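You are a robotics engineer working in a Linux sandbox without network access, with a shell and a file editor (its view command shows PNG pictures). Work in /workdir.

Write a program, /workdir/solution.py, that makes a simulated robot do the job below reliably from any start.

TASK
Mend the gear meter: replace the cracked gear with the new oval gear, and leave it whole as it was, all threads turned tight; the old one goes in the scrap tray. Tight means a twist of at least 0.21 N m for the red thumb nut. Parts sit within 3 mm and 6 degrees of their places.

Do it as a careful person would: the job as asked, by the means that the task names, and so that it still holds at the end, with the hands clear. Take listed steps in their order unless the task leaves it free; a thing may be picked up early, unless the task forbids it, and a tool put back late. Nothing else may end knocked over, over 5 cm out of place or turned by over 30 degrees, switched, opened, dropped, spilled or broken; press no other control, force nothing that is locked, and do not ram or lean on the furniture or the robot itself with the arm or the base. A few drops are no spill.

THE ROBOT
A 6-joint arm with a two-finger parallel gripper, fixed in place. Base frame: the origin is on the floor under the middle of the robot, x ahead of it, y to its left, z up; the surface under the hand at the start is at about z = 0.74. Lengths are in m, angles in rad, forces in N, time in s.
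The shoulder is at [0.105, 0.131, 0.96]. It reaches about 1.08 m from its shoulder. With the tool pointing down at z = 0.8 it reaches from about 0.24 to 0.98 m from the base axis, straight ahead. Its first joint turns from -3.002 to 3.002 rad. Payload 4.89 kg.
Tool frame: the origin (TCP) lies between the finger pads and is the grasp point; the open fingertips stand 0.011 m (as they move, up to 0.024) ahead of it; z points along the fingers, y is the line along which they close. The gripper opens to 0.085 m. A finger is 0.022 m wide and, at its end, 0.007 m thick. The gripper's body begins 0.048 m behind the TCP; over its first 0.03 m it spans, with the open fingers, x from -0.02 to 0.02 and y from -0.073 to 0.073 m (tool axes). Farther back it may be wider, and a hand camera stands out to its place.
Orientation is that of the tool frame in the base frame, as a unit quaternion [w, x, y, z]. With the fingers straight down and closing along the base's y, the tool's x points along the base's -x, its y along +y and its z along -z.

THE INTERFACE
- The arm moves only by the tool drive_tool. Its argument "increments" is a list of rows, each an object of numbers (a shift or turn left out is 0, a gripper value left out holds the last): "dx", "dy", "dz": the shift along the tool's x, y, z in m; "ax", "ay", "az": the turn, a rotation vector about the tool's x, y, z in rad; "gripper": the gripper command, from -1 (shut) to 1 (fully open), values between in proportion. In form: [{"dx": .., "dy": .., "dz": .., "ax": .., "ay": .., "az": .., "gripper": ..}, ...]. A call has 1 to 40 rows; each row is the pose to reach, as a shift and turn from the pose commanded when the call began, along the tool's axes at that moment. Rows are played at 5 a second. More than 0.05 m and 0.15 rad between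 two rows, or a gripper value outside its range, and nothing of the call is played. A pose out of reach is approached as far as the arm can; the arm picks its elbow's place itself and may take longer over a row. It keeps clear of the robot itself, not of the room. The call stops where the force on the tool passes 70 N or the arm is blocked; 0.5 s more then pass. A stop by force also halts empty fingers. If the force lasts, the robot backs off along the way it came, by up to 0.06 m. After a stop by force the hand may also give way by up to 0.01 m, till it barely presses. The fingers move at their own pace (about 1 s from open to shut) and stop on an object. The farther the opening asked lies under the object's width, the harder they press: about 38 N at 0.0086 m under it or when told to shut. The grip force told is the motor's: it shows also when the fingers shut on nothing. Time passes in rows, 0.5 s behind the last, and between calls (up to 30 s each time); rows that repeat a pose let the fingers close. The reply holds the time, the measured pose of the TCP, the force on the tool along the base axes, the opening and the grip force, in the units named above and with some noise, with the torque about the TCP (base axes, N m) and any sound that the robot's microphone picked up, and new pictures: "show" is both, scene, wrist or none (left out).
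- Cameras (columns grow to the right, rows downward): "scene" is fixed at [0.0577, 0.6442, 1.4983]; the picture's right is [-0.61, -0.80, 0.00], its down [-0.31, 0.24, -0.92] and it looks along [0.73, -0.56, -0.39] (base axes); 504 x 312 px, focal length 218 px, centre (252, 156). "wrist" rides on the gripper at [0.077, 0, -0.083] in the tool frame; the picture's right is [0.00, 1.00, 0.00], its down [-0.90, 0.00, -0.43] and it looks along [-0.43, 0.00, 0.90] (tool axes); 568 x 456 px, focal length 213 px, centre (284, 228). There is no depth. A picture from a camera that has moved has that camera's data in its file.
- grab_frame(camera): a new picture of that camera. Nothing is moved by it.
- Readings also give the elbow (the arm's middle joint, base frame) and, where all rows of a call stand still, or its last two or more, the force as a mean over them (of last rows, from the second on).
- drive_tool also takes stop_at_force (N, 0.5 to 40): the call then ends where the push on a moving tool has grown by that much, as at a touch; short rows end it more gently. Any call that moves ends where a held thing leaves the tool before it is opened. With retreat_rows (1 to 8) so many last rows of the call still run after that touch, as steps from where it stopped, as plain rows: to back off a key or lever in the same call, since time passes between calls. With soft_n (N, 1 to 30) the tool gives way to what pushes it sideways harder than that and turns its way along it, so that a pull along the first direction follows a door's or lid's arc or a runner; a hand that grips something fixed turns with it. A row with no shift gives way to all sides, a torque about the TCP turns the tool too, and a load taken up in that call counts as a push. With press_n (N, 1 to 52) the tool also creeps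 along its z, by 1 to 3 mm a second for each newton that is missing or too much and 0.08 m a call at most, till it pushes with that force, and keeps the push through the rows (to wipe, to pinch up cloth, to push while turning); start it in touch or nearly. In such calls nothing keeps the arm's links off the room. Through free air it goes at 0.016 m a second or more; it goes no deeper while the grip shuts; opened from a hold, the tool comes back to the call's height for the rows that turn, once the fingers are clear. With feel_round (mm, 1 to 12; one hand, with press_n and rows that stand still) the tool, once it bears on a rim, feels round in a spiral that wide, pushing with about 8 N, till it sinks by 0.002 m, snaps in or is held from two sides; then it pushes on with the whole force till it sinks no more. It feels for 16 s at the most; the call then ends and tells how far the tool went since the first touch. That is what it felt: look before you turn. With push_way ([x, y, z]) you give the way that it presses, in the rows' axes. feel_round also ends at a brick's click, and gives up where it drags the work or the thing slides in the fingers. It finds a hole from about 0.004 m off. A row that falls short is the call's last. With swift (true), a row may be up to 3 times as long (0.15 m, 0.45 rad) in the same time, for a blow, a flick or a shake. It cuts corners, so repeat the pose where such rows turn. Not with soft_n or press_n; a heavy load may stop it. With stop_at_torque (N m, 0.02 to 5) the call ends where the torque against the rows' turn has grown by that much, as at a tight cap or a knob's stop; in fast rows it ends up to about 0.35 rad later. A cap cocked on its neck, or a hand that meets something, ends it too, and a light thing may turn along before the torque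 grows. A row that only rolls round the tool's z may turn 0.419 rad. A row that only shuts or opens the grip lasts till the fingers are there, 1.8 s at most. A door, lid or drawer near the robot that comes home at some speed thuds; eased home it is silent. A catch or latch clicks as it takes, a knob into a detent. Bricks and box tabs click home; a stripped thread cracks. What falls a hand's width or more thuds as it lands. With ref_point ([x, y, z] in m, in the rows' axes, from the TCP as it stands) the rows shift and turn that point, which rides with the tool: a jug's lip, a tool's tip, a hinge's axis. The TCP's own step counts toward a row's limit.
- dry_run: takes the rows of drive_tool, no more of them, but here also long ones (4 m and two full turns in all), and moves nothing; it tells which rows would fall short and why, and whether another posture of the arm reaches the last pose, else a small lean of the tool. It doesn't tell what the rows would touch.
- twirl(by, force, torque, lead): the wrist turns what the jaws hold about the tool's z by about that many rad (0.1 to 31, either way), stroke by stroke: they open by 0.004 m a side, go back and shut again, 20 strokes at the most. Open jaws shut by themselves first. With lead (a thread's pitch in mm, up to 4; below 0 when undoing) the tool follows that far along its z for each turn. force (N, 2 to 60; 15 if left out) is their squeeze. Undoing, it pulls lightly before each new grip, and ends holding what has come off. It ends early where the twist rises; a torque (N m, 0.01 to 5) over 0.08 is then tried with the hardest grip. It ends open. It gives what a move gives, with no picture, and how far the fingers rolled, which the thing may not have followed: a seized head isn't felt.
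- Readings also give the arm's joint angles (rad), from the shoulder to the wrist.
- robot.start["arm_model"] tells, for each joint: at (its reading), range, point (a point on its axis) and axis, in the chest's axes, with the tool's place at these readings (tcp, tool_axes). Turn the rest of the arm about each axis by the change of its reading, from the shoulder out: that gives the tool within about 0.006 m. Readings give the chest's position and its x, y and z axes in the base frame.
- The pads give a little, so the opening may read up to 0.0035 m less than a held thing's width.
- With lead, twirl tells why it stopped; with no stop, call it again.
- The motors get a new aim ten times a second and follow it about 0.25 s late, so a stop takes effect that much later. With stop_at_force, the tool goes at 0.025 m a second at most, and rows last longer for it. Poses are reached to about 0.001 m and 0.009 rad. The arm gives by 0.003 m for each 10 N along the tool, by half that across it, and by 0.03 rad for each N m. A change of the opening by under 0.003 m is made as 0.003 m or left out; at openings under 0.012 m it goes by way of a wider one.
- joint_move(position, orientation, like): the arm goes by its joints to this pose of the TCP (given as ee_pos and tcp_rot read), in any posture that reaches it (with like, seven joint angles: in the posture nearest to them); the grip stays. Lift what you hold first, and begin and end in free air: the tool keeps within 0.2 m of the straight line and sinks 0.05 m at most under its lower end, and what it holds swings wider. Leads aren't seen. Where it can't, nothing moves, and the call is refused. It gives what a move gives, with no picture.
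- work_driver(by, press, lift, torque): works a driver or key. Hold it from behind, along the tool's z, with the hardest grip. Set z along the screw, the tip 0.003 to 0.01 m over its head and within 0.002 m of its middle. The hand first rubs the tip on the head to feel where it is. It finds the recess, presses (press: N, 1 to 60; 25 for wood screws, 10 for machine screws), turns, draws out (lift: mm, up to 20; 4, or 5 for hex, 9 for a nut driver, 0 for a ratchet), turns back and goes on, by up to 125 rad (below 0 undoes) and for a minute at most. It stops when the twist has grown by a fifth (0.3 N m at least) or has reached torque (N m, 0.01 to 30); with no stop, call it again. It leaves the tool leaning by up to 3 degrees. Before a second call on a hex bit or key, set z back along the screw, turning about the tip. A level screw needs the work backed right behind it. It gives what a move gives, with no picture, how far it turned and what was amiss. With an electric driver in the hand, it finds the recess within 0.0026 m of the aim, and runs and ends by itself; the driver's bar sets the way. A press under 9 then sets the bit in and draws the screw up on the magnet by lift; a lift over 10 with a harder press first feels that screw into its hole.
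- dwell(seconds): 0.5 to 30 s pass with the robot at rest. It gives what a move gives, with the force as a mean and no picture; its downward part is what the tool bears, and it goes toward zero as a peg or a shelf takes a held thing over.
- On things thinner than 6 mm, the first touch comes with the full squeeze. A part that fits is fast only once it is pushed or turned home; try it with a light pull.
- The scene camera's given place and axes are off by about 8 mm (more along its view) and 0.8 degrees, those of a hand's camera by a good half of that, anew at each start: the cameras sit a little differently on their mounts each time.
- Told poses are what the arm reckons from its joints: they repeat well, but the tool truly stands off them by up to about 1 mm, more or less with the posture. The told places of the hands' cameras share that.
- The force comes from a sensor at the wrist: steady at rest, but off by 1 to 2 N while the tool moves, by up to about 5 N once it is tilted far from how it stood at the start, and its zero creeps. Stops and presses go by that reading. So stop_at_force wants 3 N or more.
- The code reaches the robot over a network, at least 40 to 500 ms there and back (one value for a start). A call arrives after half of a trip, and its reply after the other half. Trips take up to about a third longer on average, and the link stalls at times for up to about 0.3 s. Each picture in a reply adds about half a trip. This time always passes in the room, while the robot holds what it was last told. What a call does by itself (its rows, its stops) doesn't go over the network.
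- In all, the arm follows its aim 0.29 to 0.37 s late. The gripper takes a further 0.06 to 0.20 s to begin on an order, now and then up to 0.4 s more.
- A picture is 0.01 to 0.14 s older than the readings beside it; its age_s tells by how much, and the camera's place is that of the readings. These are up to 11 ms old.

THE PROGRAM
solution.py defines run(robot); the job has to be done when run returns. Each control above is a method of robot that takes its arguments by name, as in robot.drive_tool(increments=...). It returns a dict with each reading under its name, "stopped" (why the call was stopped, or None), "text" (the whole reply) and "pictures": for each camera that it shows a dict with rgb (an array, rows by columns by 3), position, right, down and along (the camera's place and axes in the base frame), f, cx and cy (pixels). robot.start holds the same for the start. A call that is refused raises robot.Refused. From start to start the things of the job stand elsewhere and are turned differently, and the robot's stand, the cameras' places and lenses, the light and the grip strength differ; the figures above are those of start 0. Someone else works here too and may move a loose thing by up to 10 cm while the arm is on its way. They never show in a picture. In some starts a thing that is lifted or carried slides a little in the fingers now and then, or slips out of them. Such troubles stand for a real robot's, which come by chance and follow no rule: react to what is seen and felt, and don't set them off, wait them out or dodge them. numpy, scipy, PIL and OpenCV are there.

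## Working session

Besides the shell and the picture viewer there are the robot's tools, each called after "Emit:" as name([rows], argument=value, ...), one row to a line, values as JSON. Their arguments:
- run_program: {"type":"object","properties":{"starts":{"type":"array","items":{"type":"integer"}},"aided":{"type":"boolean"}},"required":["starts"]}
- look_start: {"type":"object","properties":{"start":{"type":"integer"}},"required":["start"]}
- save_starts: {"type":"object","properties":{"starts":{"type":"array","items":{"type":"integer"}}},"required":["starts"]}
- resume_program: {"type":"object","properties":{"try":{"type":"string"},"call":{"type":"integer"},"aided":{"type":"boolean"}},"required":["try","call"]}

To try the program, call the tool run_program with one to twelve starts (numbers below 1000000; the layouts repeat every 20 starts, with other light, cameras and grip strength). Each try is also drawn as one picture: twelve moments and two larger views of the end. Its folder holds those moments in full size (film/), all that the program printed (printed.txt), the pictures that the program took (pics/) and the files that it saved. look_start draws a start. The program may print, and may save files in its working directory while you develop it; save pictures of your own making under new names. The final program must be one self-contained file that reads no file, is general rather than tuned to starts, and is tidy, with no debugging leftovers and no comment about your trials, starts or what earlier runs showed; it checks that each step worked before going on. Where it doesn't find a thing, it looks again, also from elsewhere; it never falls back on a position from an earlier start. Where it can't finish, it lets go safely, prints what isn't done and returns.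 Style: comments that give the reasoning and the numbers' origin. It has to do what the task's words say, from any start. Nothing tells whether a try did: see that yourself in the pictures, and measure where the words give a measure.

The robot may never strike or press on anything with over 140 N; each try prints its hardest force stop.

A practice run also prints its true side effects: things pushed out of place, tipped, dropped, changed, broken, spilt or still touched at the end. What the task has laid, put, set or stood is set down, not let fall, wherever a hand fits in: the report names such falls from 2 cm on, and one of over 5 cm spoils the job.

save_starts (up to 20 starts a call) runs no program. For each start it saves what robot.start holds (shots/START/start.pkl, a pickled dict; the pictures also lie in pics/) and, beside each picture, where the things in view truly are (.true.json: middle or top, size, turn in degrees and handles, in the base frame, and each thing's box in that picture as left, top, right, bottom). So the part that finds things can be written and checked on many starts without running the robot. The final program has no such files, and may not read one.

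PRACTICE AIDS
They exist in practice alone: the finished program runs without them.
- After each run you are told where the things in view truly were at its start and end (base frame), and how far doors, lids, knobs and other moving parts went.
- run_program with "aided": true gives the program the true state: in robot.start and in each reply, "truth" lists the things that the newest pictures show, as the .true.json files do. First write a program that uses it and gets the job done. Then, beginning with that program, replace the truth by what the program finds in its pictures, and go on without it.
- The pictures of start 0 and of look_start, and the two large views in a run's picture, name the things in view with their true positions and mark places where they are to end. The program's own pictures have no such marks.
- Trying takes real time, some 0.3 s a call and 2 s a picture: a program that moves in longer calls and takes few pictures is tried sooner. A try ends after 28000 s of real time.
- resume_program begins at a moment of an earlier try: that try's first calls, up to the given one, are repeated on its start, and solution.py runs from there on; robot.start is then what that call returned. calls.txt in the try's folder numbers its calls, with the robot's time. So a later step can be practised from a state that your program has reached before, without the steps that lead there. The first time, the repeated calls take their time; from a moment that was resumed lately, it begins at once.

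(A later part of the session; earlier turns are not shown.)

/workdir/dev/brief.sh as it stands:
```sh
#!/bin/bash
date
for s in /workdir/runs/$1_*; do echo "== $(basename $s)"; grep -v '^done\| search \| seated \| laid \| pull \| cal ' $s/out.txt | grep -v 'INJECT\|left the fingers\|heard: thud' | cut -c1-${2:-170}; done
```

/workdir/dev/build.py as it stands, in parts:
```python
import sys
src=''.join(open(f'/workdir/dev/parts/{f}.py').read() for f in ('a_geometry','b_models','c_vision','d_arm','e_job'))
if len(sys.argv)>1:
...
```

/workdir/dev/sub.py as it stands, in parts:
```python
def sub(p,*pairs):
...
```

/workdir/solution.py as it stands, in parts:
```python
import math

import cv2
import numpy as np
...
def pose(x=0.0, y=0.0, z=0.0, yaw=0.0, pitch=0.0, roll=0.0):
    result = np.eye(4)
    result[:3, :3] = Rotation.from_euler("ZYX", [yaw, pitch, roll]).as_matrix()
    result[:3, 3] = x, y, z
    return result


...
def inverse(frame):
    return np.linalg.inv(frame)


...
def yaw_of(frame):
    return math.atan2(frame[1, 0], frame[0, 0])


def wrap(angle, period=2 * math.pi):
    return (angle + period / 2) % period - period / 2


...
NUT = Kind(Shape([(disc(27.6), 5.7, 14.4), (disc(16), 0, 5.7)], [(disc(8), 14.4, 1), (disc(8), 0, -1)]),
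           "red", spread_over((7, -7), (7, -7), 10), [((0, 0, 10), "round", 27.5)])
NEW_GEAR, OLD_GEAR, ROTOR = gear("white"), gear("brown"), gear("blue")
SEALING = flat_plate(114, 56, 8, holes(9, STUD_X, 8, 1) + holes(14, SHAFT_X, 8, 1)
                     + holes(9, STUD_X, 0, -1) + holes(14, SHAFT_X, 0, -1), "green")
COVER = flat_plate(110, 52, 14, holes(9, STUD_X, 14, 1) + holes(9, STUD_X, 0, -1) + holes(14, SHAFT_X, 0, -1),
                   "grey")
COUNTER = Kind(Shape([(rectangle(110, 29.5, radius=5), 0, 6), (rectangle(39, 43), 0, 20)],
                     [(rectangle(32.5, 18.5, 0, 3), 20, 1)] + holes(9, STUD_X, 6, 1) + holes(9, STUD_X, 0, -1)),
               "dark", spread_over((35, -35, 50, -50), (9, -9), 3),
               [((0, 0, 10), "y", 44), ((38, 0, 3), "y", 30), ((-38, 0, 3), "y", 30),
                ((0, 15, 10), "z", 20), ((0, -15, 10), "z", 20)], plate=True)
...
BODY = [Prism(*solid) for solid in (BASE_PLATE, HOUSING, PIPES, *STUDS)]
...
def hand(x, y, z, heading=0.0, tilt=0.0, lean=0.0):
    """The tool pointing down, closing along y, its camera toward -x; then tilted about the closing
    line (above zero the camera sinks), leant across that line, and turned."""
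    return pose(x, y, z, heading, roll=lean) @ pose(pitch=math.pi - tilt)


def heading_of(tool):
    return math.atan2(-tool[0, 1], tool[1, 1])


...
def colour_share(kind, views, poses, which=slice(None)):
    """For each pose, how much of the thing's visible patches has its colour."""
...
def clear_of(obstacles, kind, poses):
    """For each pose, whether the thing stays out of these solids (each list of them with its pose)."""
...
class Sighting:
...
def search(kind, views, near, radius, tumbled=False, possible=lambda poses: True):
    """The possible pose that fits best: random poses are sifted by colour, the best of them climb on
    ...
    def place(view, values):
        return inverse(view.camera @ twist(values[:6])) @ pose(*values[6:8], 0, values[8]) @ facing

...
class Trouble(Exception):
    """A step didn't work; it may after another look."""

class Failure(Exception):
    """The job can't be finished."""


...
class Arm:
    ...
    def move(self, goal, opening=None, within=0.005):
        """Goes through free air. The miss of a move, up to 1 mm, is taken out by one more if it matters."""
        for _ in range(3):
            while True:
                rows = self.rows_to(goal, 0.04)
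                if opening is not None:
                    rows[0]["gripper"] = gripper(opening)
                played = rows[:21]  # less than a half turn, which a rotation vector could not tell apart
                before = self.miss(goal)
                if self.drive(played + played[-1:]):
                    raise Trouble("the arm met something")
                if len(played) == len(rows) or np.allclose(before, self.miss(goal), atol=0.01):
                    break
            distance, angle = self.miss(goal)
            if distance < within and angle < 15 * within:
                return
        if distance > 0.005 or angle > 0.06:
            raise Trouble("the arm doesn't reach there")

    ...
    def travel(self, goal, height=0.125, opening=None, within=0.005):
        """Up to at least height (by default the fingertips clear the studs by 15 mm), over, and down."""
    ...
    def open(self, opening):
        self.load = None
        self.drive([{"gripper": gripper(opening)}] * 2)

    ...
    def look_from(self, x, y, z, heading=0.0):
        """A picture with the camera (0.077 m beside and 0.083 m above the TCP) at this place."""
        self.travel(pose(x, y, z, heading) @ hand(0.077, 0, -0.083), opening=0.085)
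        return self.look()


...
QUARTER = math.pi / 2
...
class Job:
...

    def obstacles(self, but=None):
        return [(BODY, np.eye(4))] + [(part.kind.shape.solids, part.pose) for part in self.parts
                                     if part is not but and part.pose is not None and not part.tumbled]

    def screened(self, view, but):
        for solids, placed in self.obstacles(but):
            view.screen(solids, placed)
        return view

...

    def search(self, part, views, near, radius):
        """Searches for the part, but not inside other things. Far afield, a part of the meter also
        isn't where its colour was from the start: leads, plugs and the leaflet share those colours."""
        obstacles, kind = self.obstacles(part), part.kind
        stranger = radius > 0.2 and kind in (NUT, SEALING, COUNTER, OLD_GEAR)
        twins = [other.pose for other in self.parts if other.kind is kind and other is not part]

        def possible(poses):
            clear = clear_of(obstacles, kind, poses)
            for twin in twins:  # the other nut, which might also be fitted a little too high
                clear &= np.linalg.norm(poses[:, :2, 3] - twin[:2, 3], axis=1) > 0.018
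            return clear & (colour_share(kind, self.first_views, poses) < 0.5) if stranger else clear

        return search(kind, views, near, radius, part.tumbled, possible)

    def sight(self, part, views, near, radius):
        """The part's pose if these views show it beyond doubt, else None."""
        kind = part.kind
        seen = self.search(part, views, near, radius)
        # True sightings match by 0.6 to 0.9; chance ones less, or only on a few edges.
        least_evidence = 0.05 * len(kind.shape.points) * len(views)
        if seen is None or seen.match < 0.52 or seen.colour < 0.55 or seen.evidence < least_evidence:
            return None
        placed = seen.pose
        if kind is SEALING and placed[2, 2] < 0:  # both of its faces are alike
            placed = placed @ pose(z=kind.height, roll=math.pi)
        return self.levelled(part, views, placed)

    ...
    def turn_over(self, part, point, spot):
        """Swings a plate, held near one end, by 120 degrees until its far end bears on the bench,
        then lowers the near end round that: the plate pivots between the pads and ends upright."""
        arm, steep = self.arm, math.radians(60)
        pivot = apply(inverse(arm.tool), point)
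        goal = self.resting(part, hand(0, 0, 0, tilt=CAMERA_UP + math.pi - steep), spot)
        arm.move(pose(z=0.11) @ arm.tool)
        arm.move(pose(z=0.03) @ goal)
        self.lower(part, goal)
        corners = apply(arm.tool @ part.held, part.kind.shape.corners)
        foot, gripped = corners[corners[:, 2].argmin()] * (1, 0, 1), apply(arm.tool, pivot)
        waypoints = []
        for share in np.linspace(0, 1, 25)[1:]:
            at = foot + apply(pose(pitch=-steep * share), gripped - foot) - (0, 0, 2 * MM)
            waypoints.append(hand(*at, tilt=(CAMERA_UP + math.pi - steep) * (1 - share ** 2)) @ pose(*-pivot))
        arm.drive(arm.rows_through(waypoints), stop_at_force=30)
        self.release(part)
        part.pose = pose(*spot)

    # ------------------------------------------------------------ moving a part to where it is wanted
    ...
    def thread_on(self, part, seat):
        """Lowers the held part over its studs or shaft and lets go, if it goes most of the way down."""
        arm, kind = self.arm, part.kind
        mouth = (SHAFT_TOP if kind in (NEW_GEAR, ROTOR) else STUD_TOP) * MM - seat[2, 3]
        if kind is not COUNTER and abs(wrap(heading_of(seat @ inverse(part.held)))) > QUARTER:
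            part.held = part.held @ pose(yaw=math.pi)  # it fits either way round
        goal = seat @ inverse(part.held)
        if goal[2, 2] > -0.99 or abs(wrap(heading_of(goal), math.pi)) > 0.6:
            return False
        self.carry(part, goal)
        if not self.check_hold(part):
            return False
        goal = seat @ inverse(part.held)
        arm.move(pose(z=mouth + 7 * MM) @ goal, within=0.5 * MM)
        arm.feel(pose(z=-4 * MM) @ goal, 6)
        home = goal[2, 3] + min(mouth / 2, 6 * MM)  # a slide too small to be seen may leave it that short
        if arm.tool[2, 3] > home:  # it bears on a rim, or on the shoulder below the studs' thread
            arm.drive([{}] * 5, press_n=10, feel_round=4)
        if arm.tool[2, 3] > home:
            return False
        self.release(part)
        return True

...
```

```bash
cd /workdir; cat dev/sub.py dev/build.py dev/inj.py; cat > /tmp/e.py <<'E'
exec(open('/workdir/dev/sub.py').read())
sub('e_job',
(('    def search(self, part, views, near, radius):','    def sight(self'),
'''    def search(self, part, views, near, radius):
        """Searches for the part, but not inside the meter or inside a thing of like colour; other
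        things may have been pushed aside. Far afield, a part of the meter also isn't where its
        colour was from the start: leads, plugs and the leaflet share those colours."""
        kind = part.kind
        alike = "grey" if kind.colour == "white" else kind.colour
        obstacles = self.obstacles(part, lambda other: other.sure or other.kind.colour == alike)
        stranger = radius > 0.2 and kind in (NUT, SEALING, COUNTER, OLD_GEAR)
        twins = [other.pose for other in self.parts if other.kind is kind and other is not part]

        def possible(poses):
            clear = clear_of(obstacles, kind, poses)
            for twin in twins:  # the other nut, which might also be fitted a little too high
                clear &= np.linalg.norm(poses[:, :2, 3] - twin[:2, 3], axis=1) > 0.018
            return clear & (colour_share(kind, self.first_views, poses) < 0.5) if stranger else clear

        seen = search(kind, views, near, radius, part.tumbled, possible)
        # The ends of these plates look alike: the smaller turn from how it lay is the likelier one.
        if seen is not None and kind in (SEALING, COVER) and seen.pose[:3, 0] @ near[:3, 0] < 0:
            seen.pose = seen.pose @ pose(yaw=math.pi)
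        return seen

'''),
(('    def obstacles(self, but=None):','    def screened('),
'''    def obstacles(self, but=None, counts=lambda part: True):
        """The solids of the meter's body and of the parts whose lie is known, each with its pose."""
        known = [part for part in self.parts if part is not but and part.pose is not None and not part.tumbled]
        return [(BODY, np.eye(4))] + [(part.kind.shape.solids, part.pose) for part in known if counts(part)]

'''),
('''        if kind is not COUNTER and abs(wrap(heading_of(seat @ inverse(part.held)))) > QUARTER:
            part.held = part.held @ pose(yaw=math.pi)  # it fits either way round''',
'''        if not kind.plate and abs(wrap(heading_of(seat @ inverse(part.held)))) > QUARTER:
            part.held = part.held @ pose(yaw=math.pi)  # a gear or nut is the same either way round'''),
('''        arm, steep = self.arm, math.radians(60)
''','''        arm, steep = self.arm, math.radians(60)
        afterwards = pose(*spot, 0, yaw_of(part.pose) + math.pi)
'''),
('''        part.pose = pose(*spot)
''','''        part.pose = afterwards
'''),
)
sub('d_arm',
('''class Failure(Exception):''','''class OutOfReach(Trouble):
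    """The arm stopped short of its goal."""


class Failure(Exception):'''),
('raise Trouble("the arm doesn\'t reach there")','raise OutOfReach("the arm doesn\'t reach there")'),
('''        """A picture with the camera (0.077 m beside and 0.083 m above the TCP) at this place."""
        self.travel(pose(x, y, z, heading) @ hand(0.077, 0, -0.083), opening=0.085)
''','''        """A picture with the camera (0.077 m beside and 0.083 m above the TCP) at or near this place."""
        with suppress(OutOfReach):
            self.travel(pose(x, y, z, heading) @ hand(0.077, 0, -0.083), opening=0.085)
'''))
sub('a_geometry',('import math\n','import math\nfrom contextlib import suppress\n'))
E
python3 /tmp/e.py; python3 dev/build.py; head -30 solution.py
```

```text
def sub(p,*pairs):
    p='/workdir/dev/parts/'+p+'.py'; s=open(p).read()
    for a,b in pairs:
        if isinstance(a,tuple):
            assert s.count(a[0])==1,(s.count(a[0]),a)
            i=s.index(a[0]); j=s.index(a[1],i); s=s[:i]+b+s[j:]
        else:
            assert s.count(a)==1,(s.count(a),a); s=s.replace(a,b)
    open(p,'w').write(s)
import sys
src=''.join(open(f'/workdir/dev/parts/{f}.py').read() for f in ('a_geometry','b_models','c_vision','d_arm','e_job'))
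if len(sys.argv)>1:
    code=open(sys.argv[1]).read() if sys.argv[1]!='dev' else ''
    src+=open('/workdir/dev/harness.py').read().replace('%CFG%',repr({'code':code}))
open('/workdir/solution.py','w').write(src); compile(src,'solution.py','exec'); print(len(src.split('\n')),'lines')
state={'n':{}}
PROB=0.45
def hook(kw,names):
    job=P.job; part=next((p for p in job.parts if p.held is not None),None)
    if part is None or not job.arm.load or names[:2]!=['move','carry']: return
    rows=kw['increments']; lift=abs(rows[-1].get('dx',0))+abs(rows[-1].get('dy',0))<0.01
    key=(part.name,'thread_on' in names)
    if state['n'].get(key) or rng.random()>(0.1 if lift else PROB): return
    state['n'][key]=1; k=max(1,int(len(rows)*rng.random()))
    P.r.drive_tool(increments=rows[:k]); P.r.drive_tool(increments=[{'gripper':gripper(job.arm.opening+0.012)}]*3)
    say('INJECT',part.name)
    return {'increments':[{'gripper':-1}]*2}
P.hook=hook
def skip(s,nut): pass
Job.tighten=skip
1396 lines
import math
from contextlib import suppress

import cv2
import numpy as np
from scipy.optimize import least_squares
from scipy.spatial.transform import Rotation

MM = 0.001


# ---------------------------------------------------------------- poses (4 x 4 matrices)

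def pose(x=0.0, y=0.0, z=0.0, yaw=0.0, pitch=0.0, roll=0.0):
    result = np.eye(4)
    result[:3, :3] = Rotation.from_euler("ZYX", [yaw, pitch, roll]).as_matrix()
    result[:3, 3] = x, y, z
    return result


def twist(six):
    """The pose for a shift (first three) and a rotation vector (last three)."""
    result = np.eye(4)
    result[:3, :3] = cv2.Rodrigues(np.array(six[3:], float))[0]
    result[:3, 3] = six[:3]
    return result


def untwist(frame):
    return np.r_[frame[:3, 3], Rotation.from_matrix(frame[:3, :3]).as_rotvec()]
```

```bash
cd /workdir; cat > /tmp/e.py <<'E'
exec(open('/workdir/dev/sub.py').read())
sub('a_geometry',('import math\n','''"""Mends the gear meter: opens it, scraps the cracked gear, fits the new one and closes it again.

Everything is located by fitting edge models of the parts to the wrist camera's pictures. The meter
itself serves as the target on which that camera is calibrated, and as the frame for all moves.
Each step is checked by sight or touch; a part that gets away is looked for, turned upright and
taken again.
"""

import math
'''))
E
python3 /tmp/e.py; python3 dev/build.py dev
```

```text
1459 lines
```

Emit:
run_program(starts=[200,201,203,205,207,211,212,213])

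```text
start 200: the program ran to its end; ended at 1218 s after 481 calls; force stops 0; side effects: none; picture: runs/021_start200/film.png
truly, at the start (base frame, m): oval gear middle [0.666, 0.47, 0.755], turned -74.0 degrees; sealing plate middle [0.67, 0.14, 0.786], turned -90.0 degrees; bearing cover middle [0.67, 0.14, 0.797], turned -90.0 degrees; counter head middle [0.67, 0.14, 0.814], turned -90.0 degrees; red thumb nut middle [0.67, 0.185, 0.818], turned -90.0 degrees; red thumb nut middle [0.67, 0.095, 0.818], turned -90.0 degrees; scrap tray top [0.72, -0.075, 0.744], turned -90.0 degrees; spanner middle [0.41, 0.295, 0.744], turned -87.0 degrees
truly, at the end (base frame, m): sealing plate middle [0.67, 0.14, 0.786], turned -90.0 degrees; bearing cover middle [0.67, 0.14, 0.797], turned -90.0 degrees; counter head middle [0.67, 0.14, 0.814], turned -90.0 degrees; red thumb nut middle [0.67, 0.185, 0.818], turned -92.0 degrees; red thumb nut middle [0.67, 0.095, 0.818], turned -99.0 degrees; cracked gear middle [0.72, -0.075, 0.759], turned -90.0 degrees; scrap tray top [0.72, -0.075, 0.744], turned -90.0 degrees; scrap tray middle [0.72, -0.075, 0.751], turned -90.0 degrees; gear meter leaflet middle [0.916, 0.114, 0.873], turned -87.0 degrees; green spares tray middle [0.72, 0.345, 0.745], turned -90.0 degrees; spanner middle [0.41, 0.295, 0.744], turned -87.0 degrees; red plug middle [0.708, -0.26, 0.746], turned -90.0 degrees; red lead middle [0.601, -0.292, 0.743]

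start 201: the program ran to its end; ended at 1308 s after 459 calls; force stops 0; side effects: none; picture: runs/021_start201/film.png
truly, at the start (base frame, m): oval gear middle [0.585, 0.055, 0.755], turned -89.0 degrees; sealing plate middle [0.72, -0.06, 0.786], turned -90.0 degrees; bearing cover middle [0.72, -0.06, 0.797], turned -90.0 degrees; counter head middle [0.72, -0.06, 0.814], turned -90.0 degrees; red thumb nut middle [0.72, -0.015, 0.818], turned -90.0 degrees; scrap tray top [0.77, -0.275, 0.744], turned -90.0 degrees
truly, at the end (base frame, m): sealing plate middle [0.72, -0.06, 0.786], turned -90.0 degrees; bearing cover middle [0.72, -0.06, 0.797], turned -90.0 degrees; counter head middle [0.72, -0.06, 0.814], turned -90.0 degrees; red thumb nut middle [0.72, -0.015, 0.818], turned 128.0 degrees; red thumb nut middle [0.72, -0.105, 0.818], turned -106.0 degrees; cracked gear middle [0.77, -0.275, 0.759], turned -90.0 degrees; scrap tray top [0.77, -0.275, 0.744], turned -90.0 degrees; scrap tray middle [0.77, -0.275, 0.751], turned -90.0 degrees; gear meter leaflet middle [0.957, -0.167, 0.873], turned -88.0 degrees; green spares tray middle [0.77, 0.145, 0.745], turned -90.0 degrees; spanner middle [0.46, 0.095, 0.744], turned -87.0 degrees; red plug middle [0.758, -0.46, 0.746], turned -90.0 degrees; red lead middle [0.651, -0.492, 0.743]

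start 203: the program ran to its end; ended at 1233 s after 455 calls; force stops 0; side effects: none; picture: runs/021_start203/film.png
truly, at the start (base frame, m): oval gear middle [0.648, -0.001, 0.755], turned -127.0 degrees; sealing plate middle [0.77, -0.06, 0.786], turned -90.0 degrees; bearing cover middle [0.77, -0.06, 0.797], turned -90.0 degrees; counter head middle [0.77, -0.06, 0.814], turned -90.0 degrees; red thumb nut middle [0.77, -0.015, 0.818], turned -90.0 degrees; red thumb nut middle [0.77, -0.105, 0.818], turned -90.0 degrees; scrap tray top [0.82, -0.275, 0.744], turned -90.0 degrees; spanner middle [0.51, 0.095, 0.744], turned -87.0 degrees; green spares tray middle [0.82, 0.145, 0.745], turned -90.0 degrees
truly, at the end (base frame, m): sealing plate middle [0.77, -0.06, 0.786], turned -90.0 degrees; bearing cover middle [0.77, -0.06, 0.797], turned -90.0 degrees; counter head middle [0.77, -0.06, 0.814], turned -90.0 degrees; red thumb nut middle [0.77, -0.015, 0.818], turned -73.0 degrees; red thumb nut middle [0.77, -0.105, 0.818], turned -106.0 degrees; cracked gear middle [0.82, -0.275, 0.759], turned -90.0 degrees; scrap tray top [0.82, -0.275, 0.744], turned -90.0 degrees; gear meter leaflet middle [0.994, -0.078, 0.873], turned -88.0 degrees; scrap tray middle [0.82, -0.275, 0.751], turned -90.0 degrees; green spares tray middle [0.82, 0.145, 0.745], turned -90.0 degrees; spanner middle [0.51, 0.095, 0.744], turned -87.0 degrees; red plug middle [0.808, -0.46, 0.746], turned -90.0 degrees; red lead middle [0.701, -0.492, 0.743]

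start 205: the program ran to its end; ended at 1672 s after 606 calls; force stops 0; side effects: none; picture: runs/021_start205/film.png
truly, at the start (base frame, m): oval gear middle [0.59, -0.002, 0.755], turned 97.0 degrees; sealing plate middle [0.72, -0.06, 0.786], turned -90.0 degrees; bearing cover middle [0.72, -0.06, 0.797], turned -90.0 degrees; counter head middle [0.72, -0.06, 0.814], turned -90.0 degrees; red thumb nut middle [0.72, -0.015, 0.818], turned -90.0 degrees; red thumb nut middle [0.72, -0.105, 0.818], turned -90.0 degrees; scrap tray top [0.77, -0.275, 0.744], turned -90.0 degrees; spanner middle [0.46, 0.095, 0.744], turned -87.0 degrees; scrap tray middle [0.77, -0.275, 0.751], turned -90.0 degrees
truly, at the end (base frame, m): sealing plate middle [0.721, -0.06, 0.786], turned -90.0 degrees; bearing cover middle [0.721, -0.059, 0.797], turned -90.0 degrees; counter head middle [0.72, -0.06, 0.814], turned -90.0 degrees; red thumb nut middle [0.72, -0.015, 0.818], turned -94.0 degrees; red thumb nut middle [0.72, -0.105, 0.818], turned -46.0 degrees; cracked gear middle [0.767, -0.275, 0.759], turned -90.0 degrees; scrap tray top [0.77, -0.275, 0.744], turned -90.0 degrees; scrap tray middle [0.77, -0.275, 0.751], turned -90.0 degrees; gear meter leaflet middle [0.954, -0.171, 0.873], turned -83.0 degrees; green spares tray middle [0.77, 0.145, 0.745], turned -90.0 degrees; spanner middle [0.46, 0.095, 0.744], turned -87.0 degrees; red plug middle [0.758, -0.46, 0.746], turned -90.0 degrees; red lead middle [0.651, -0.492, 0.743]

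start 207: the program ran to its end; ended at 1335 s after 496 calls; force stops 0; side effects: none; picture: runs/021_start207/film.png
truly, at the start (base frame, m): oval gear middle [0.506, -0.162, 0.755], turned -138.0 degrees; sealing plate middle [0.67, -0.16, 0.786], turned -90.0 degrees; bearing cover middle [0.67, -0.16, 0.797], turned -90.0 degrees; counter head middle [0.67, -0.16, 0.814], turned -90.0 degrees; red thumb nut middle [0.67, -0.115, 0.818], turned -90.0 degrees; red thumb nut middle [0.67, -0.205, 0.818], turned -90.0 degrees; scrap tray top [0.72, -0.375, 0.744], turned -90.0 degrees; spanner middle [0.41, -0.005, 0.744], turned -87.0 degrees; green spares tray middle [0.72, 0.045, 0.745], turned -90.0 degrees; scrap tray middle [0.72, -0.375, 0.751], turned -90.0 degrees
truly, at the end (base frame, m): sealing plate middle [0.671, -0.16, 0.786], turned -90.0 degrees; bearing cover middle [0.671, -0.16, 0.797], turned -90.0 degrees; counter head middle [0.671, -0.16, 0.814], turned -90.0 degrees; red thumb nut middle [0.67, -0.115, 0.818], turned -87.0 degrees; red thumb nut middle [0.67, -0.205, 0.818], turned -79.0 degrees; cracked gear middle [0.721, -0.375, 0.759], turned -90.0 degrees; scrap tray top [0.72, -0.375, 0.744], turned -90.0 degrees; scrap tray middle [0.72, -0.375, 0.751], turned -90.0 degrees; gear meter leaflet middle [0.945, -0.265, 0.873], turned -96.0 degrees; green spares tray middle [0.72, 0.045, 0.745], turned -90.0 degrees; spanner middle [0.41, -0.005, 0.744], turned -87.0 degrees; red plug middle [0.708, -0.56, 0.746], turned -90.0 degrees; red lead middle [0.602, -0.592, 0.743]

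start 211: the program ran to its end; ended at 1197 s after 471 calls; force stops 0; side effects: none; picture: runs/021_start211/film.png
truly, at the start (base frame, m): oval gear middle [0.647, 0.009, 0.755], turned -54.0 degrees; sealing plate middle [0.77, -0.06, 0.786], turned -90.0 degrees; bearing cover middle [0.77, -0.06, 0.797], turned -90.0 degrees; counter head middle [0.77, -0.06, 0.814], turned -90.0 degrees; red thumb nut middle [0.77, -0.015, 0.818], turned -90.0 degrees; red thumb nut middle [0.77, -0.105, 0.818], turned -90.0 degrees; scrap tray top [0.82, -0.275, 0.744], turned -90.0 degrees
truly, at the end (base frame, m): sealing plate middle [0.77, -0.06, 0.786], turned -90.0 degrees; bearing cover middle [0.77, -0.059, 0.797], turned -90.0 degrees; counter head middle [0.77, -0.06, 0.814], turned -90.0 degrees; red thumb nut middle [0.77, -0.015, 0.818], turned -85.0 degrees; red thumb nut middle [0.77, -0.105, 0.818], turned -77.0 degrees; cracked gear middle [0.819, -0.275, 0.759], turned -90.0 degrees; scrap tray top [0.82, -0.275, 0.744], turned -90.0 degrees; scrap tray middle [0.82, -0.275, 0.751], turned -90.0 degrees; green spares tray middle [0.82, 0.145, 0.745], turned -90.0 degrees; gear meter leaflet middle [1.034, 0.074, 0.873], turned -91.0 degrees; spanner middle [0.51, 0.095, 0.744], turned -87.0 degrees; red plug middle [0.808, -0.46, 0.746], turned -90.0 degrees; red lead middle [0.701, -0.492, 0.743]

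start 212: the program ran to its end; ended at 1122 s after 455 calls; force stops 0; side effects: none; picture: runs/021_start212/film.png
truly, at the start (base frame, m): oval gear middle [0.528, 0.056, 0.755], turned 128.0 degrees; sealing plate middle [0.67, 0.04, 0.786], turned -90.0 degrees; bearing cover middle [0.67, 0.04, 0.797], turned -90.0 degrees; counter head middle [0.67, 0.04, 0.814], turned -90.0 degrees; red thumb nut middle [0.67, 0.085, 0.818], turned -90.0 degrees; red thumb nut middle [0.67, -0.005, 0.818], turned -90.0 degrees; scrap tray top [0.72, -0.175, 0.744], turned -90.0 degrees; red lead middle [0.601, -0.392, 0.743]; blue lead middle [0.602, -0.512, 0.743]
truly, at the end (base frame, m): sealing plate middle [0.67, 0.04, 0.786], turned -90.0 degrees; bearing cover middle [0.67, 0.04, 0.797], turned -90.0 degrees; counter head middle [0.67, 0.04, 0.814], turned -90.0 degrees; red thumb nut middle [0.67, 0.085, 0.818], turned -54.0 degrees; red thumb nut middle [0.67, -0.005, 0.818], turned -49.0 degrees; cracked gear middle [0.72, -0.174, 0.759], turned -89.0 degrees; scrap tray top [0.72, -0.175, 0.744], turned -90.0 degrees; scrap tray middle [0.72, -0.175, 0.751], turned -90.0 degrees; gear meter leaflet middle [0.907, 0.128, 0.873], turned -99.0 degrees; green spares tray middle [0.72, 0.245, 0.745], turned -90.0 degrees; spanner middle [0.41, 0.195, 0.744], turned -87.0 degrees; red plug middle [0.708, -0.36, 0.746], turned -90.0 degrees; red lead middle [0.601, -0.392, 0.743]

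start 213: the program ran to its end; ended at 1175 s after 476 calls; force stops 0; side effects: none; picture: runs/021_start213/film.png
truly, at the start (base frame, m): oval gear middle [0.547, 0.017, 0.755], turned -13.0 degrees; sealing plate middle [0.72, -0.01, 0.786], turned -90.0 degrees; bearing cover middle [0.72, -0.01, 0.797], turned -90.0 degrees; counter head middle [0.72, -0.01, 0.814], turned -90.0 degrees; red thumb nut middle [0.72, 0.035, 0.818], turned -90.0 degrees; red thumb nut middle [0.72, -0.055, 0.818], turned -90.0 degrees; scrap tray top [0.77, -0.225, 0.744], turned -90.0 degrees; spanner middle [0.46, 0.145, 0.744], turned -87.0 degrees; green spares tray middle [0.77, 0.195, 0.745], turned -90.0 degrees; scrap tray middle [0.77, -0.225, 0.751], turned -90.0 degrees
truly, at the end (base frame, m): sealing plate middle [0.72, -0.01, 0.786], turned -90.0 degrees; bearing cover middle [0.72, -0.01, 0.797], turned -90.0 degrees; counter head middle [0.72, -0.009, 0.814], turned -90.0 degrees; red thumb nut middle [0.72, 0.035, 0.818], turned -55.0 degrees; red thumb nut middle [0.72, -0.055, 0.818], turned -40.0 degrees; cracked gear middle [0.77, -0.226, 0.759], turned -90.0 degrees; scrap tray top [0.77, -0.225, 0.744], turned -90.0 degrees; scrap tray middle [0.77, -0.225, 0.751], turned -90.0 degrees; gear meter leaflet middle [0.97, -0.018, 0.873], turned -88.0 degrees; green spares tray middle [0.77, 0.195, 0.745], turned -90.0 degrees; spanner middle [0.46, 0.145, 0.744], turned -87.0 degrees; red plug middle [0.758, -0.41, 0.746], turned -90.0 degrees; red lead middle [0.651, -0.442, 0.743]
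```

```bash
cd /workdir; dev/brief.sh 021; grep -h pull runs/021_*/out.txt | awk '{printf "%s ",$3}'; echo; cat runs/021_start205/out.txt | cut -c1-160
```

```text
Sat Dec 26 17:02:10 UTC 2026
== 021_start200
new gear: it has been moved; looking again
    175 LOST new gear [-329.6, -3.5, 15.5] yaw 15.9 tilt 0
left nut: tightened to 0.34 N m
right nut: tightened to 0.33 N m
END 481 1218.2
== 021_start201
left nut: tightened to 0.36 N m
right nut: it has been moved; looking again
    374 LOST right nut [34.1, -205.9, 7.2] yaw 129.7 tilt 0
right nut: tightened to 0.34 N m
END 459 1307.3
== 021_start203
left nut: tightened to 0.34 N m
right nut: tightened to 0.36 N m
END 455 1233.2
== 021_start205
    121 LOST bearing cover [134.0, -126.4, 105.7] yaw 0.1 tilt 0
    139 LOST bearing cover [105.1, -99.4, 51.9] yaw -1.2 tilt 0
    173 LOST sealing plate [170.8, -78.5, 103.3] yaw -0.0 tilt 0
    197 LOST sealing plate [273.9, -125.6, 28.8] yaw -0.0 tilt 0
    340 LOST counter head [-157.1, -125.2, 108.4] yaw -0.5 tilt 0
left nut: tightened to 0.29 N m
right nut: tightened to 0.36 N m
END 606 1672.0
== 021_start207
left nut: tightened to 0.35 N m
    414 text ['the tool went since the first touch: [-0.0006, 0.0003, -0.0058]']
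right nut: tightened to 0.39 N m
END 496 1334.9
== 021_start211
left nut: tightened to 0.30 N m
right nut: tightened to 0.39 N m
END 471 1197.0
== 021_start212
left nut: tightened to 0.30 N m
right nut: tightened to 0.34 N m
END 455 1121.8
== 021_start213
    211 LOST sealing plate [133.8, -225.7, 103.0] yaw -0.1 tilt 0
left nut: tightened to 0.29 N m
right nut: tightened to 0.37 N m
END 476 1175.1
0.02 0.06 0.28 0.3 0.34 0.02 0.04 0.33 0.03 0.03 0.23 0.36 0.02 0.03 0.34 0.04 0.04 0.26 0.26 0.34 0.03 0.04 0.36 0.01 0.02 0.22 0.22 0.29 0.29 0.23 0.28 0.04 0.04 0.36 0.03 0.05 0.24 0.28 0.35 0.03 0.04 0.13 0.38 0.03 0.08 0.29 0.3 0.3 0.05 0.03 0.38 0.03 0.09 0.3 0.24 0.29 0.04 0.06 0.34 0.02 0.12 0.3 0.26 0.28 0.03 0.1 0.37 
    2 search red 1  [-182.9, 702.6, 42.3] yaw 19.0 tilt 0 m0.79 c0.95 e0.220
    4 search red 1  [-181.8, 701.5, 43.4] yaw 19.2 tilt 0 m0.82 c1.00 e0.197
    20 cal [2.9, -2.5, 1.1, 0.7, -4.7, -4.0, -1.2, -1.8, 2.8] 0.77 [720.3 -59.7]
    20 search red 3  [214.9, 49.7, 11.0] yaw -179.9 tilt 0 m0.72 c1.00 e0.186
    20 search white 3  [-56.2, -129.5, 19.2] yaw 9.4 tilt 0 m0.60 c0.81 e0.087
done: find the meter
    57 laid left nut True [-35.7, -205.5, 7.2] yaw -0.0 tilt 0
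done: unscrew the left nut
    94 laid right nut True [34.3, -205.9, 7.2] yaw 0.1 tilt 0
done: unscrew the right nut
    109 laid counter head True [-157.3, -125.3, 10.0] yaw -0.0 tilt 0
done: take off the counter head
    119 text ['heard: thud']
bearing cover: it left the fingers; looking again
    121 LOST bearing cover [134.0, -126.4, 105.7] yaw 0.1 tilt 0
    131 search grey 4 T [105.1, -99.2, 7.4] yaw 179.0 tilt 2 m0.83 c1.00 e0.205
bearing cover: it left the fingers; looking again
    139 LOST bearing cover [105.1, -99.4, 51.9] yaw -1.2 tilt 0
    150 search grey 4 T [104.1, -102.7, 7.7] yaw 2.3 tilt 2 m0.83 c1.00 e0.228
    161 laid bearing cover True [134.2, -199.2, 7.0] yaw -0.0 tilt 0
done: take off the bearing cover
sealing plate: it left the fingers; looking again
    173 LOST sealing plate [170.8, -78.5, 103.3] yaw -0.0 tilt 0
    183 search green 4 T [119.0, -78.0, 4.3] yaw -153.0 tilt 1 m0.85 c1.00 e0.225
    187 search green 2  [118.8, -78.3, 4.7] yaw -153.0 tilt 0 m0.80 c1.00 e0.221
sealing plate: it left the fingers; looking again
    197 LOST sealing plate [273.9, -125.6, 28.8] yaw -0.0 tilt 0
    208 search green 4 T [273.6, -116.7, 3.8] yaw 3.1 tilt 1 m0.86 c1.00 e0.278
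    219 laid sealing plate True [274.2, -213.9, 4.0] yaw 0.1 tilt 0
done: take off the sealing plate
    228 search red 2  [215.2, 46.5, 11.8] yaw 0.1 tilt 0 m0.64 c1.00 e0.109
    236 search red 1  [214.9, 50.0, 12.5] yaw 179.8 tilt 0 m0.72 c1.00 e0.157
    245 search brown 2  [215.2, 46.5, 19.0] yaw -179.9 tilt 0 m0.70 c0.93 e0.101
done: put the cracked gear in the scrap tray
    251 search white 2  [-58.0, -130.0, 19.3] yaw 8.7 tilt 0 m0.62 c0.88 e0.079
    268 seated new gear [0.2, -0.0, 0.3, 0.0, -0.0, -1.8] m0.64 c0.69
    272 seated magnet rotor [0.0, -0.8, -1.4, 0.0, 0.0, -17.8] m0.69 c0.99
    276 seated new gear [-0.0, -0.2, 1.5, -0.0, -0.0, 0.4] m0.63 c0.60
done: fit the new gear
    282 search green 2  [274.0, -213.8, 6.2] yaw -179.8 tilt 0 m0.73 c1.00 e0.186
    302 seated sealing plate [-0.1, 0.6, 0.3, 3.5, 2.1, 1.7] m0.79 c1.00
done: put back the sealing plate
    308 search grey 2  [134.4, -198.6, 7.8] yaw -180.0 tilt 0 m0.85 c1.00 e0.207
    326 seated bearing cover [-0.3, 0.6, 1.2, 13.2, 2.5, 2.6] m0.81 c1.00
done: put back the bearing cover
    332 search dark 2  [-157.3, -125.0, 11.1] yaw -0.2 tilt 0 m0.81 c1.00 e0.223
counter head: it left the fingers; looking again
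    340 LOST counter head [-157.1, -125.2, 108.4] yaw -0.5 tilt 0
    348 search dark 4 T [-157.1, -122.7, 9.4] yaw -0.1 tilt 0 m0.78 c1.00 e0.231
    367 seated counter head [0.5, 0.3, -0.5, -0.7, 1.5, -2.2] m0.83 c1.00
done: put back the counter head
    373 search red 2  [-35.6, -204.6, 7.5] yaw 80.5 tilt 0 m0.85 c1.00 e0.129
    391 seated left nut [-0.2, -0.2, 1.7, -0.0, -0.0, 14.0] m0.74 c1.00
    420 pull 0.01
    433 pull 0.02
    448 pull 0.22
    461 pull 0.22
    474 pull 0.29
    487 pull 0.29
    500 pull 0.23
    513 pull 0.28
left nut: tightened to 0.29 N m
    518 seated left nut [-0.3, -0.3, 2.2, -0.0, 0.0, 15.4] m0.74 c1.00
done: screw on the left nut
    524 search red 2  [34.5, -205.2, 7.8] yaw 83.5 tilt 0 m0.83 c1.00 e0.124
    540 seated right nut [-0.3, -0.3, 0.2, -0.0, -0.0, 25.9] m0.76 c1.00
    570 pull 0.04
    585 pull 0.04
    600 pull 0.36
right nut: tightened to 0.36 N m
    605 seated right nut [-0.4, -0.3, 0.6, -0.0, 0.0, 7.6] m0.71 c1.00
done: screw on the right nut
END 606 1672.0
```

```bash
cd /workdir; python3 dev/build.py dev/inj.py
```

```text
1459 lines
```

Emit:
run_program(starts=[300,302,304,306,309,314,316,318], aided=true)

```text
start 300: the program ran to its end; ended at 1254 s after 521 calls; force stops 0; side effects: none; picture: runs/022_start300/film.png
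truly, at the start (base frame, m): oval gear middle [0.666, 0.47, 0.755], turned -74.0 degrees; sealing plate middle [0.67, 0.14, 0.786], turned -90.0 degrees; bearing cover middle [0.67, 0.14, 0.797], turned -90.0 degrees; counter head middle [0.67, 0.14, 0.814], turned -90.0 degrees; red thumb nut middle [0.67, 0.185, 0.818], turned -90.0 degrees; red thumb nut middle [0.67, 0.095, 0.818], turned -90.0 degrees; scrap tray top [0.72, -0.075, 0.744], turned -90.0 degrees; spanner middle [0.41, 0.295, 0.744], turned -87.0 degrees
truly, at the end (base frame, m): sealing plate middle [0.67, 0.139, 0.786], turned -90.0 degrees; bearing cover middle [0.67, 0.14, 0.797], turned -90.0 degrees; counter head middle [0.67, 0.14, 0.814], turned -90.0 degrees; red thumb nut middle [0.67, 0.185, 0.825], turned -44.0 degrees; red thumb nut middle [0.67, 0.095, 0.825], turned -40.0 degrees; cracked gear middle [0.719, -0.075, 0.759], turned -90.0 degrees; scrap tray top [0.72, -0.075, 0.744], turned -90.0 degrees; scrap tray middle [0.72, -0.075, 0.751], turned -90.0 degrees; gear meter leaflet middle [0.916, 0.114, 0.873], turned -87.0 degrees; green spares tray middle [0.722, 0.346, 0.745], turned -91.0 degrees; spanner middle [0.41, 0.295, 0.744], turned -87.0 degrees; red plug middle [0.708, -0.26, 0.746], turned -90.0 degrees; red lead middle [0.601, -0.292, 0.743]

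start 302: the program ran to its end; ended at 1316 s after 595 calls; force stops 0; side effects: none; picture: runs/022_start302/film.png
truly, at the start (base frame, m): oval gear middle [0.58, 0.163, 0.759], turned -51.0 degrees; sealing plate middle [0.62, -0.06, 0.786], turned -90.0 degrees; bearing cover middle [0.62, -0.06, 0.797], turned -90.0 degrees; counter head middle [0.62, -0.06, 0.814], turned -90.0 degrees; red thumb nut middle [0.62, -0.015, 0.818], turned -90.0 degrees; red thumb nut middle [0.62, -0.105, 0.818], turned -90.0 degrees; scrap tray top [0.67, -0.275, 0.744], turned -90.0 degrees; green spares tray middle [0.556, 0.177, 0.745], turned -85.0 degrees; spanner middle [0.36, 0.095, 0.744], turned -87.0 degrees
truly, at the end (base frame, m): sealing plate middle [0.62, -0.06, 0.786], turned -90.0 degrees; bearing cover middle [0.621, -0.06, 0.797], turned -90.0 degrees; counter head middle [0.62, -0.06, 0.814], turned -90.0 degrees; red thumb nut middle [0.62, -0.015, 0.825], turned -3.0 degrees; red thumb nut middle [0.62, -0.105, 0.825], turned -19.0 degrees; cracked gear middle [0.671, -0.276, 0.755], turned 0.0 degrees; scrap tray top [0.67, -0.275, 0.744], turned -90.0 degrees; scrap tray middle [0.67, -0.275, 0.751], turned -90.0 degrees; gear meter leaflet middle [0.861, 0.059, 0.873], turned -83.0 degrees; green spares tray middle [0.556, 0.177, 0.745], turned -85.0 degrees; spanner middle [0.36, 0.095, 0.744], turned -87.0 degrees; red plug middle [0.658, -0.46, 0.746], turned -90.0 degrees; red lead middle [0.551, -0.492, 0.743]

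start 304: the program ran to its end; ended at 1598 s after 679 calls; force stops 0; side effects: none; picture: runs/022_start304/film.png
truly, at the start (base frame, m): oval gear middle [0.707, -0.036, 0.755], turned 116.0 degrees; sealing plate middle [0.62, -0.11, 0.786], turned -90.0 degrees; bearing cover middle [0.62, -0.11, 0.797], turned -90.0 degrees; counter head middle [0.62, -0.11, 0.814], turned -90.0 degrees; red thumb nut middle [0.62, -0.065, 0.818], turned -90.0 degrees; red thumb nut middle [0.62, -0.155, 0.818], turned -90.0 degrees; scrap tray top [0.67, -0.325, 0.744], turned -90.0 degrees
truly, at the end (base frame, m): sealing plate middle [0.62, -0.11, 0.786], turned -91.0 degrees; bearing cover middle [0.62, -0.11, 0.797], turned -90.0 degrees; counter head middle [0.62, -0.11, 0.814], turned -90.0 degrees; red thumb nut middle [0.62, -0.065, 0.825], turned -24.0 degrees; red thumb nut middle [0.62, -0.155, 0.825], turned -111.0 degrees; cracked gear middle [0.671, -0.324, 0.759], turned -81.0 degrees; scrap tray top [0.67, -0.325, 0.744], turned -90.0 degrees; scrap tray middle [0.67, -0.325, 0.751], turned -90.0 degrees; gear meter leaflet middle [0.89, -0.081, 0.873], turned -89.0 degrees; green spares tray middle [0.67, 0.095, 0.745], turned -90.0 degrees; spanner middle [0.36, 0.045, 0.744], turned -87.0 degrees; red plug middle [0.658, -0.51, 0.746], turned -90.0 degrees; red lead middle [0.551, -0.542, 0.743]

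start 306: the program ran to its end; ended at 627 s after 210 calls; force stops 0; side effects: none; picture: runs/022_start306/film.png
truly, at the start (base frame, m): oval gear middle [0.835, -0.095, 0.755], turned 43.0 degrees; sealing plate middle [0.72, -0.06, 0.786], turned -90.0 degrees; bearing cover middle [0.72, -0.06, 0.797], turned -90.0 degrees; counter head middle [0.72, -0.06, 0.814], turned -90.0 degrees; red thumb nut middle [0.72, -0.015, 0.818], turned -90.0 degrees; red thumb nut middle [0.72, -0.105, 0.818], turned -90.0 degrees; scrap tray top [0.77, -0.275, 0.744], turned -90.0 degrees; spanner middle [0.46, 0.095, 0.744], turned -87.0 degrees; green spares tray middle [0.77, 0.145, 0.745], turned -90.0 degrees
truly, at the end (base frame, m): oval gear middle [0.835, -0.095, 0.755], turned 43.0 degrees; magnet rotor middle [0.72, -0.075, 0.781], turned 0.0 degrees; sealing plate middle [0.721, -0.06, 0.786], turned -90.0 degrees; bearing cover middle [0.487, -0.235, 0.747], turned 90.0 degrees; counter head middle [0.595, 0.076, 0.75], turned -90.0 degrees; red thumb nut middle [0.515, -0.024, 0.748], turned -51.0 degrees; red thumb nut middle [0.515, -0.094, 0.748], turned -45.0 degrees; cracked gear middle [0.72, -0.044, 0.781], turned -90.0 degrees; scrap tray top [0.77, -0.275, 0.744], turned -90.0 degrees; red lead middle [0.651, -0.492, 0.743]; red plug middle [0.758, -0.46, 0.746], turned -90.0 degrees; scrap tray middle [0.77, -0.275, 0.751], turned -90.0 degrees; red plug middle [0.758, -0.524, 0.746], turned -90.0 degrees; blue lead middle [0.652, -0.612, 0.743]; blue plug middle [0.76, -0.58, 0.746], turned -90.0 degrees; blue plug middle [0.76, -0.644, 0.746], turned -90.0 degrees

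start 309: the program ran to its end; ended at 647 s after 245 calls; force stops 0; side effects: none; picture: runs/022_start309/film.png
truly, at the start (base frame, m): oval gear middle [0.539, 0.086, 0.755], turned 24.0 degrees; sealing plate middle [0.62, -0.01, 0.786], turned -90.0 degrees; bearing cover middle [0.62, -0.01, 0.797], turned -90.0 degrees; counter head middle [0.62, -0.01, 0.814], turned -90.0 degrees; red thumb nut middle [0.62, 0.035, 0.818], turned -90.0 degrees; red thumb nut middle [0.62, -0.055, 0.818], turned -90.0 degrees; scrap tray top [0.67, -0.225, 0.744], turned -90.0 degrees; spanner middle [0.36, 0.145, 0.744], turned -87.0 degrees; green spares tray middle [0.67, 0.195, 0.745], turned -90.0 degrees
truly, at the end (base frame, m): oval gear middle [0.539, 0.086, 0.755], turned 24.0 degrees; sealing plate middle [0.62, -0.01, 0.786], turned -90.0 degrees; bearing cover middle [0.62, -0.01, 0.797], turned -90.0 degrees; counter head middle [0.62, -0.01, 0.814], turned -90.0 degrees; red thumb nut middle [0.414, 0.026, 0.748], turned -165.0 degrees; red thumb nut middle [0.264, 0.04, 0.747], turned -145.0 degrees; scrap tray top [0.67, -0.225, 0.744], turned -90.0 degrees; scrap tray middle [0.67, -0.225, 0.751], turned -90.0 degrees; red plug middle [0.658, -0.41, 0.746], turned -90.0 degrees; red lead middle [0.551, -0.442, 0.743]; red plug middle [0.658, -0.474, 0.746], turned -90.0 degrees; blue plug middle [0.659, -0.53, 0.746], turned -90.0 degrees; gear meter leaflet middle [0.896, -0.008, 0.873], turned -88.0 degrees; blue lead middle [0.552, -0.563, 0.743]; blue plug middle [0.659, -0.594, 0.746], turned -90.0 degrees

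start 314: the program ran to its end; ended at 1008 s after 457 calls; force stops 0; side effects: none; picture: runs/022_start314/film.png
truly, at the start (base frame, m): oval gear middle [0.525, 0.204, 0.755], turned -63.0 degrees; sealing plate middle [0.62, -0.06, 0.786], turned -90.0 degrees; bearing cover middle [0.62, -0.06, 0.797], turned -90.0 degrees; counter head middle [0.62, -0.06, 0.814], turned -90.0 degrees; red thumb nut middle [0.62, -0.015, 0.818], turned -90.0 degrees; red thumb nut middle [0.62, -0.105, 0.818], turned -90.0 degrees; scrap tray top [0.67, -0.275, 0.744], turned -90.0 degrees; green spares tray middle [0.565, 0.153, 0.745], turned -122.0 degrees; spanner middle [0.36, 0.095, 0.744], turned -87.0 degrees
truly, at the end (base frame, m): sealing plate middle [0.62, -0.06, 0.786], turned -90.0 degrees; bearing cover middle [0.62, -0.06, 0.797], turned -90.0 degrees; counter head middle [0.619, -0.06, 0.814], turned -90.0 degrees; red thumb nut middle [0.62, -0.015, 0.825], turned -4.0 degrees; red thumb nut middle [0.62, -0.105, 0.825], turned 15.0 degrees; cracked gear middle [0.67, -0.275, 0.759], turned -90.0 degrees; scrap tray top [0.67, -0.275, 0.744], turned -90.0 degrees; scrap tray middle [0.67, -0.275, 0.751], turned -90.0 degrees; gear meter leaflet middle [0.847, 0.057, 0.873], turned -85.0 degrees; green spares tray middle [0.565, 0.153, 0.745], turned -122.0 degrees; spanner middle [0.36, 0.095, 0.744], turned -87.0 degrees; red plug middle [0.658, -0.46, 0.746], turned -90.0 degrees; red lead middle [0.551, -0.492, 0.743]

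start 316: the program ran to its end; ended at 1338 s after 684 calls; force stops 0; side effects: none; picture: runs/022_start316/film.png
truly, at the start (base frame, m): oval gear middle [-0.019, 0.66, 0.755], turned -64.0 degrees; sealing plate middle [0.06, 0.57, 0.786], turned 0.0 degrees; bearing cover middle [0.06, 0.57, 0.797], turned 0.0 degrees; counter head middle [0.06, 0.57, 0.814], turned 0.0 degrees; red thumb nut middle [0.015, 0.57, 0.818], turned 0.0 degrees; red thumb nut middle [0.105, 0.57, 0.818], turned 0.0 degrees; scrap tray top [0.275, 0.62, 0.744], turned 0.0 degrees; red lead middle [0.492, 0.501, 0.743]; red plug middle [0.46, 0.608, 0.746], turned 0.0 degrees; scrap tray middle [0.275, 0.62, 0.751], turned 0.0 degrees; red plug middle [0.524, 0.608, 0.746], turned 0.0 degrees; blue lead middle [0.613, 0.501, 0.743]; blue plug middle [0.58, 0.609, 0.746], turned 0.0 degrees
truly, at the end (base frame, m): oval gear middle [-0.019, 0.66, 0.755], turned -64.0 degrees; sealing plate middle [0.06, 0.57, 0.786], turned 0.0 degrees; bearing cover middle [0.06, 0.57, 0.797], turned 0.0 degrees; counter head middle [0.06, 0.57, 0.814], turned 0.0 degrees; red thumb nut middle [0.024, 0.364, 0.748], turned 135.0 degrees; red thumb nut middle [0.014, 0.261, 0.754], turned -11.0 degrees; scrap tray top [0.275, 0.62, 0.744], turned 0.0 degrees; spanner middle [-0.095, 0.31, 0.744], turned 3.0 degrees; green spares tray middle [-0.145, 0.62, 0.745], turned 0.0 degrees; scrap tray middle [0.275, 0.62, 0.751], turned 0.0 degrees

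start 318: the program ran to its end; ended at 1607 s after 746 calls; force stops 0; side effects: tl red lead was pushed out of place; picture: runs/022_start318/film.png
truly, at the start (base frame, m): oval gear middle [0.569, 0.04, 0.755], turned 106.0 degrees; sealing plate middle [0.67, -0.06, 0.786], turned -90.0 degrees; bearing cover middle [0.67, -0.06, 0.797], turned -90.0 degrees; counter head middle [0.67, -0.06, 0.814], turned -90.0 degrees; red thumb nut middle [0.67, -0.015, 0.818], turned -90.0 degrees; red thumb nut middle [0.67, -0.105, 0.818], turned -90.0 degrees; scrap tray top [0.72, -0.275, 0.744], turned -90.0 degrees; red lead middle [0.601, -0.492, 0.743]; blue lead middle [0.602, -0.612, 0.743]; red plug middle [0.708, -0.46, 0.746], turned -90.0 degrees; red plug middle [0.708, -0.524, 0.746], turned -90.0 degrees
truly, at the end (base frame, m): oval gear middle [0.569, 0.04, 0.755], turned 106.0 degrees; sealing plate middle [0.67, -0.06, 0.786], turned -90.0 degrees; bearing cover middle [0.67, -0.06, 0.797], turned -90.0 degrees; counter head middle [0.67, -0.06, 0.814], turned -90.0 degrees; red thumb nut middle [0.567, -0.1, 0.748], turned -39.0 degrees; scrap tray top [0.72, -0.275, 0.744], turned -90.0 degrees; red plug middle [0.455, -0.214, 0.746], turned -104.0 degrees; red plug middle [0.387, -0.276, 0.747], turned -90.0 degrees; red lead middle [0.324, -0.211, 0.743]; scrap tray middle [0.72, -0.275, 0.751], turned -90.0 degrees; spanner middle [0.41, 0.095, 0.744], turned -87.0 degrees; blue lead middle [0.602, -0.613, 0.743]
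```

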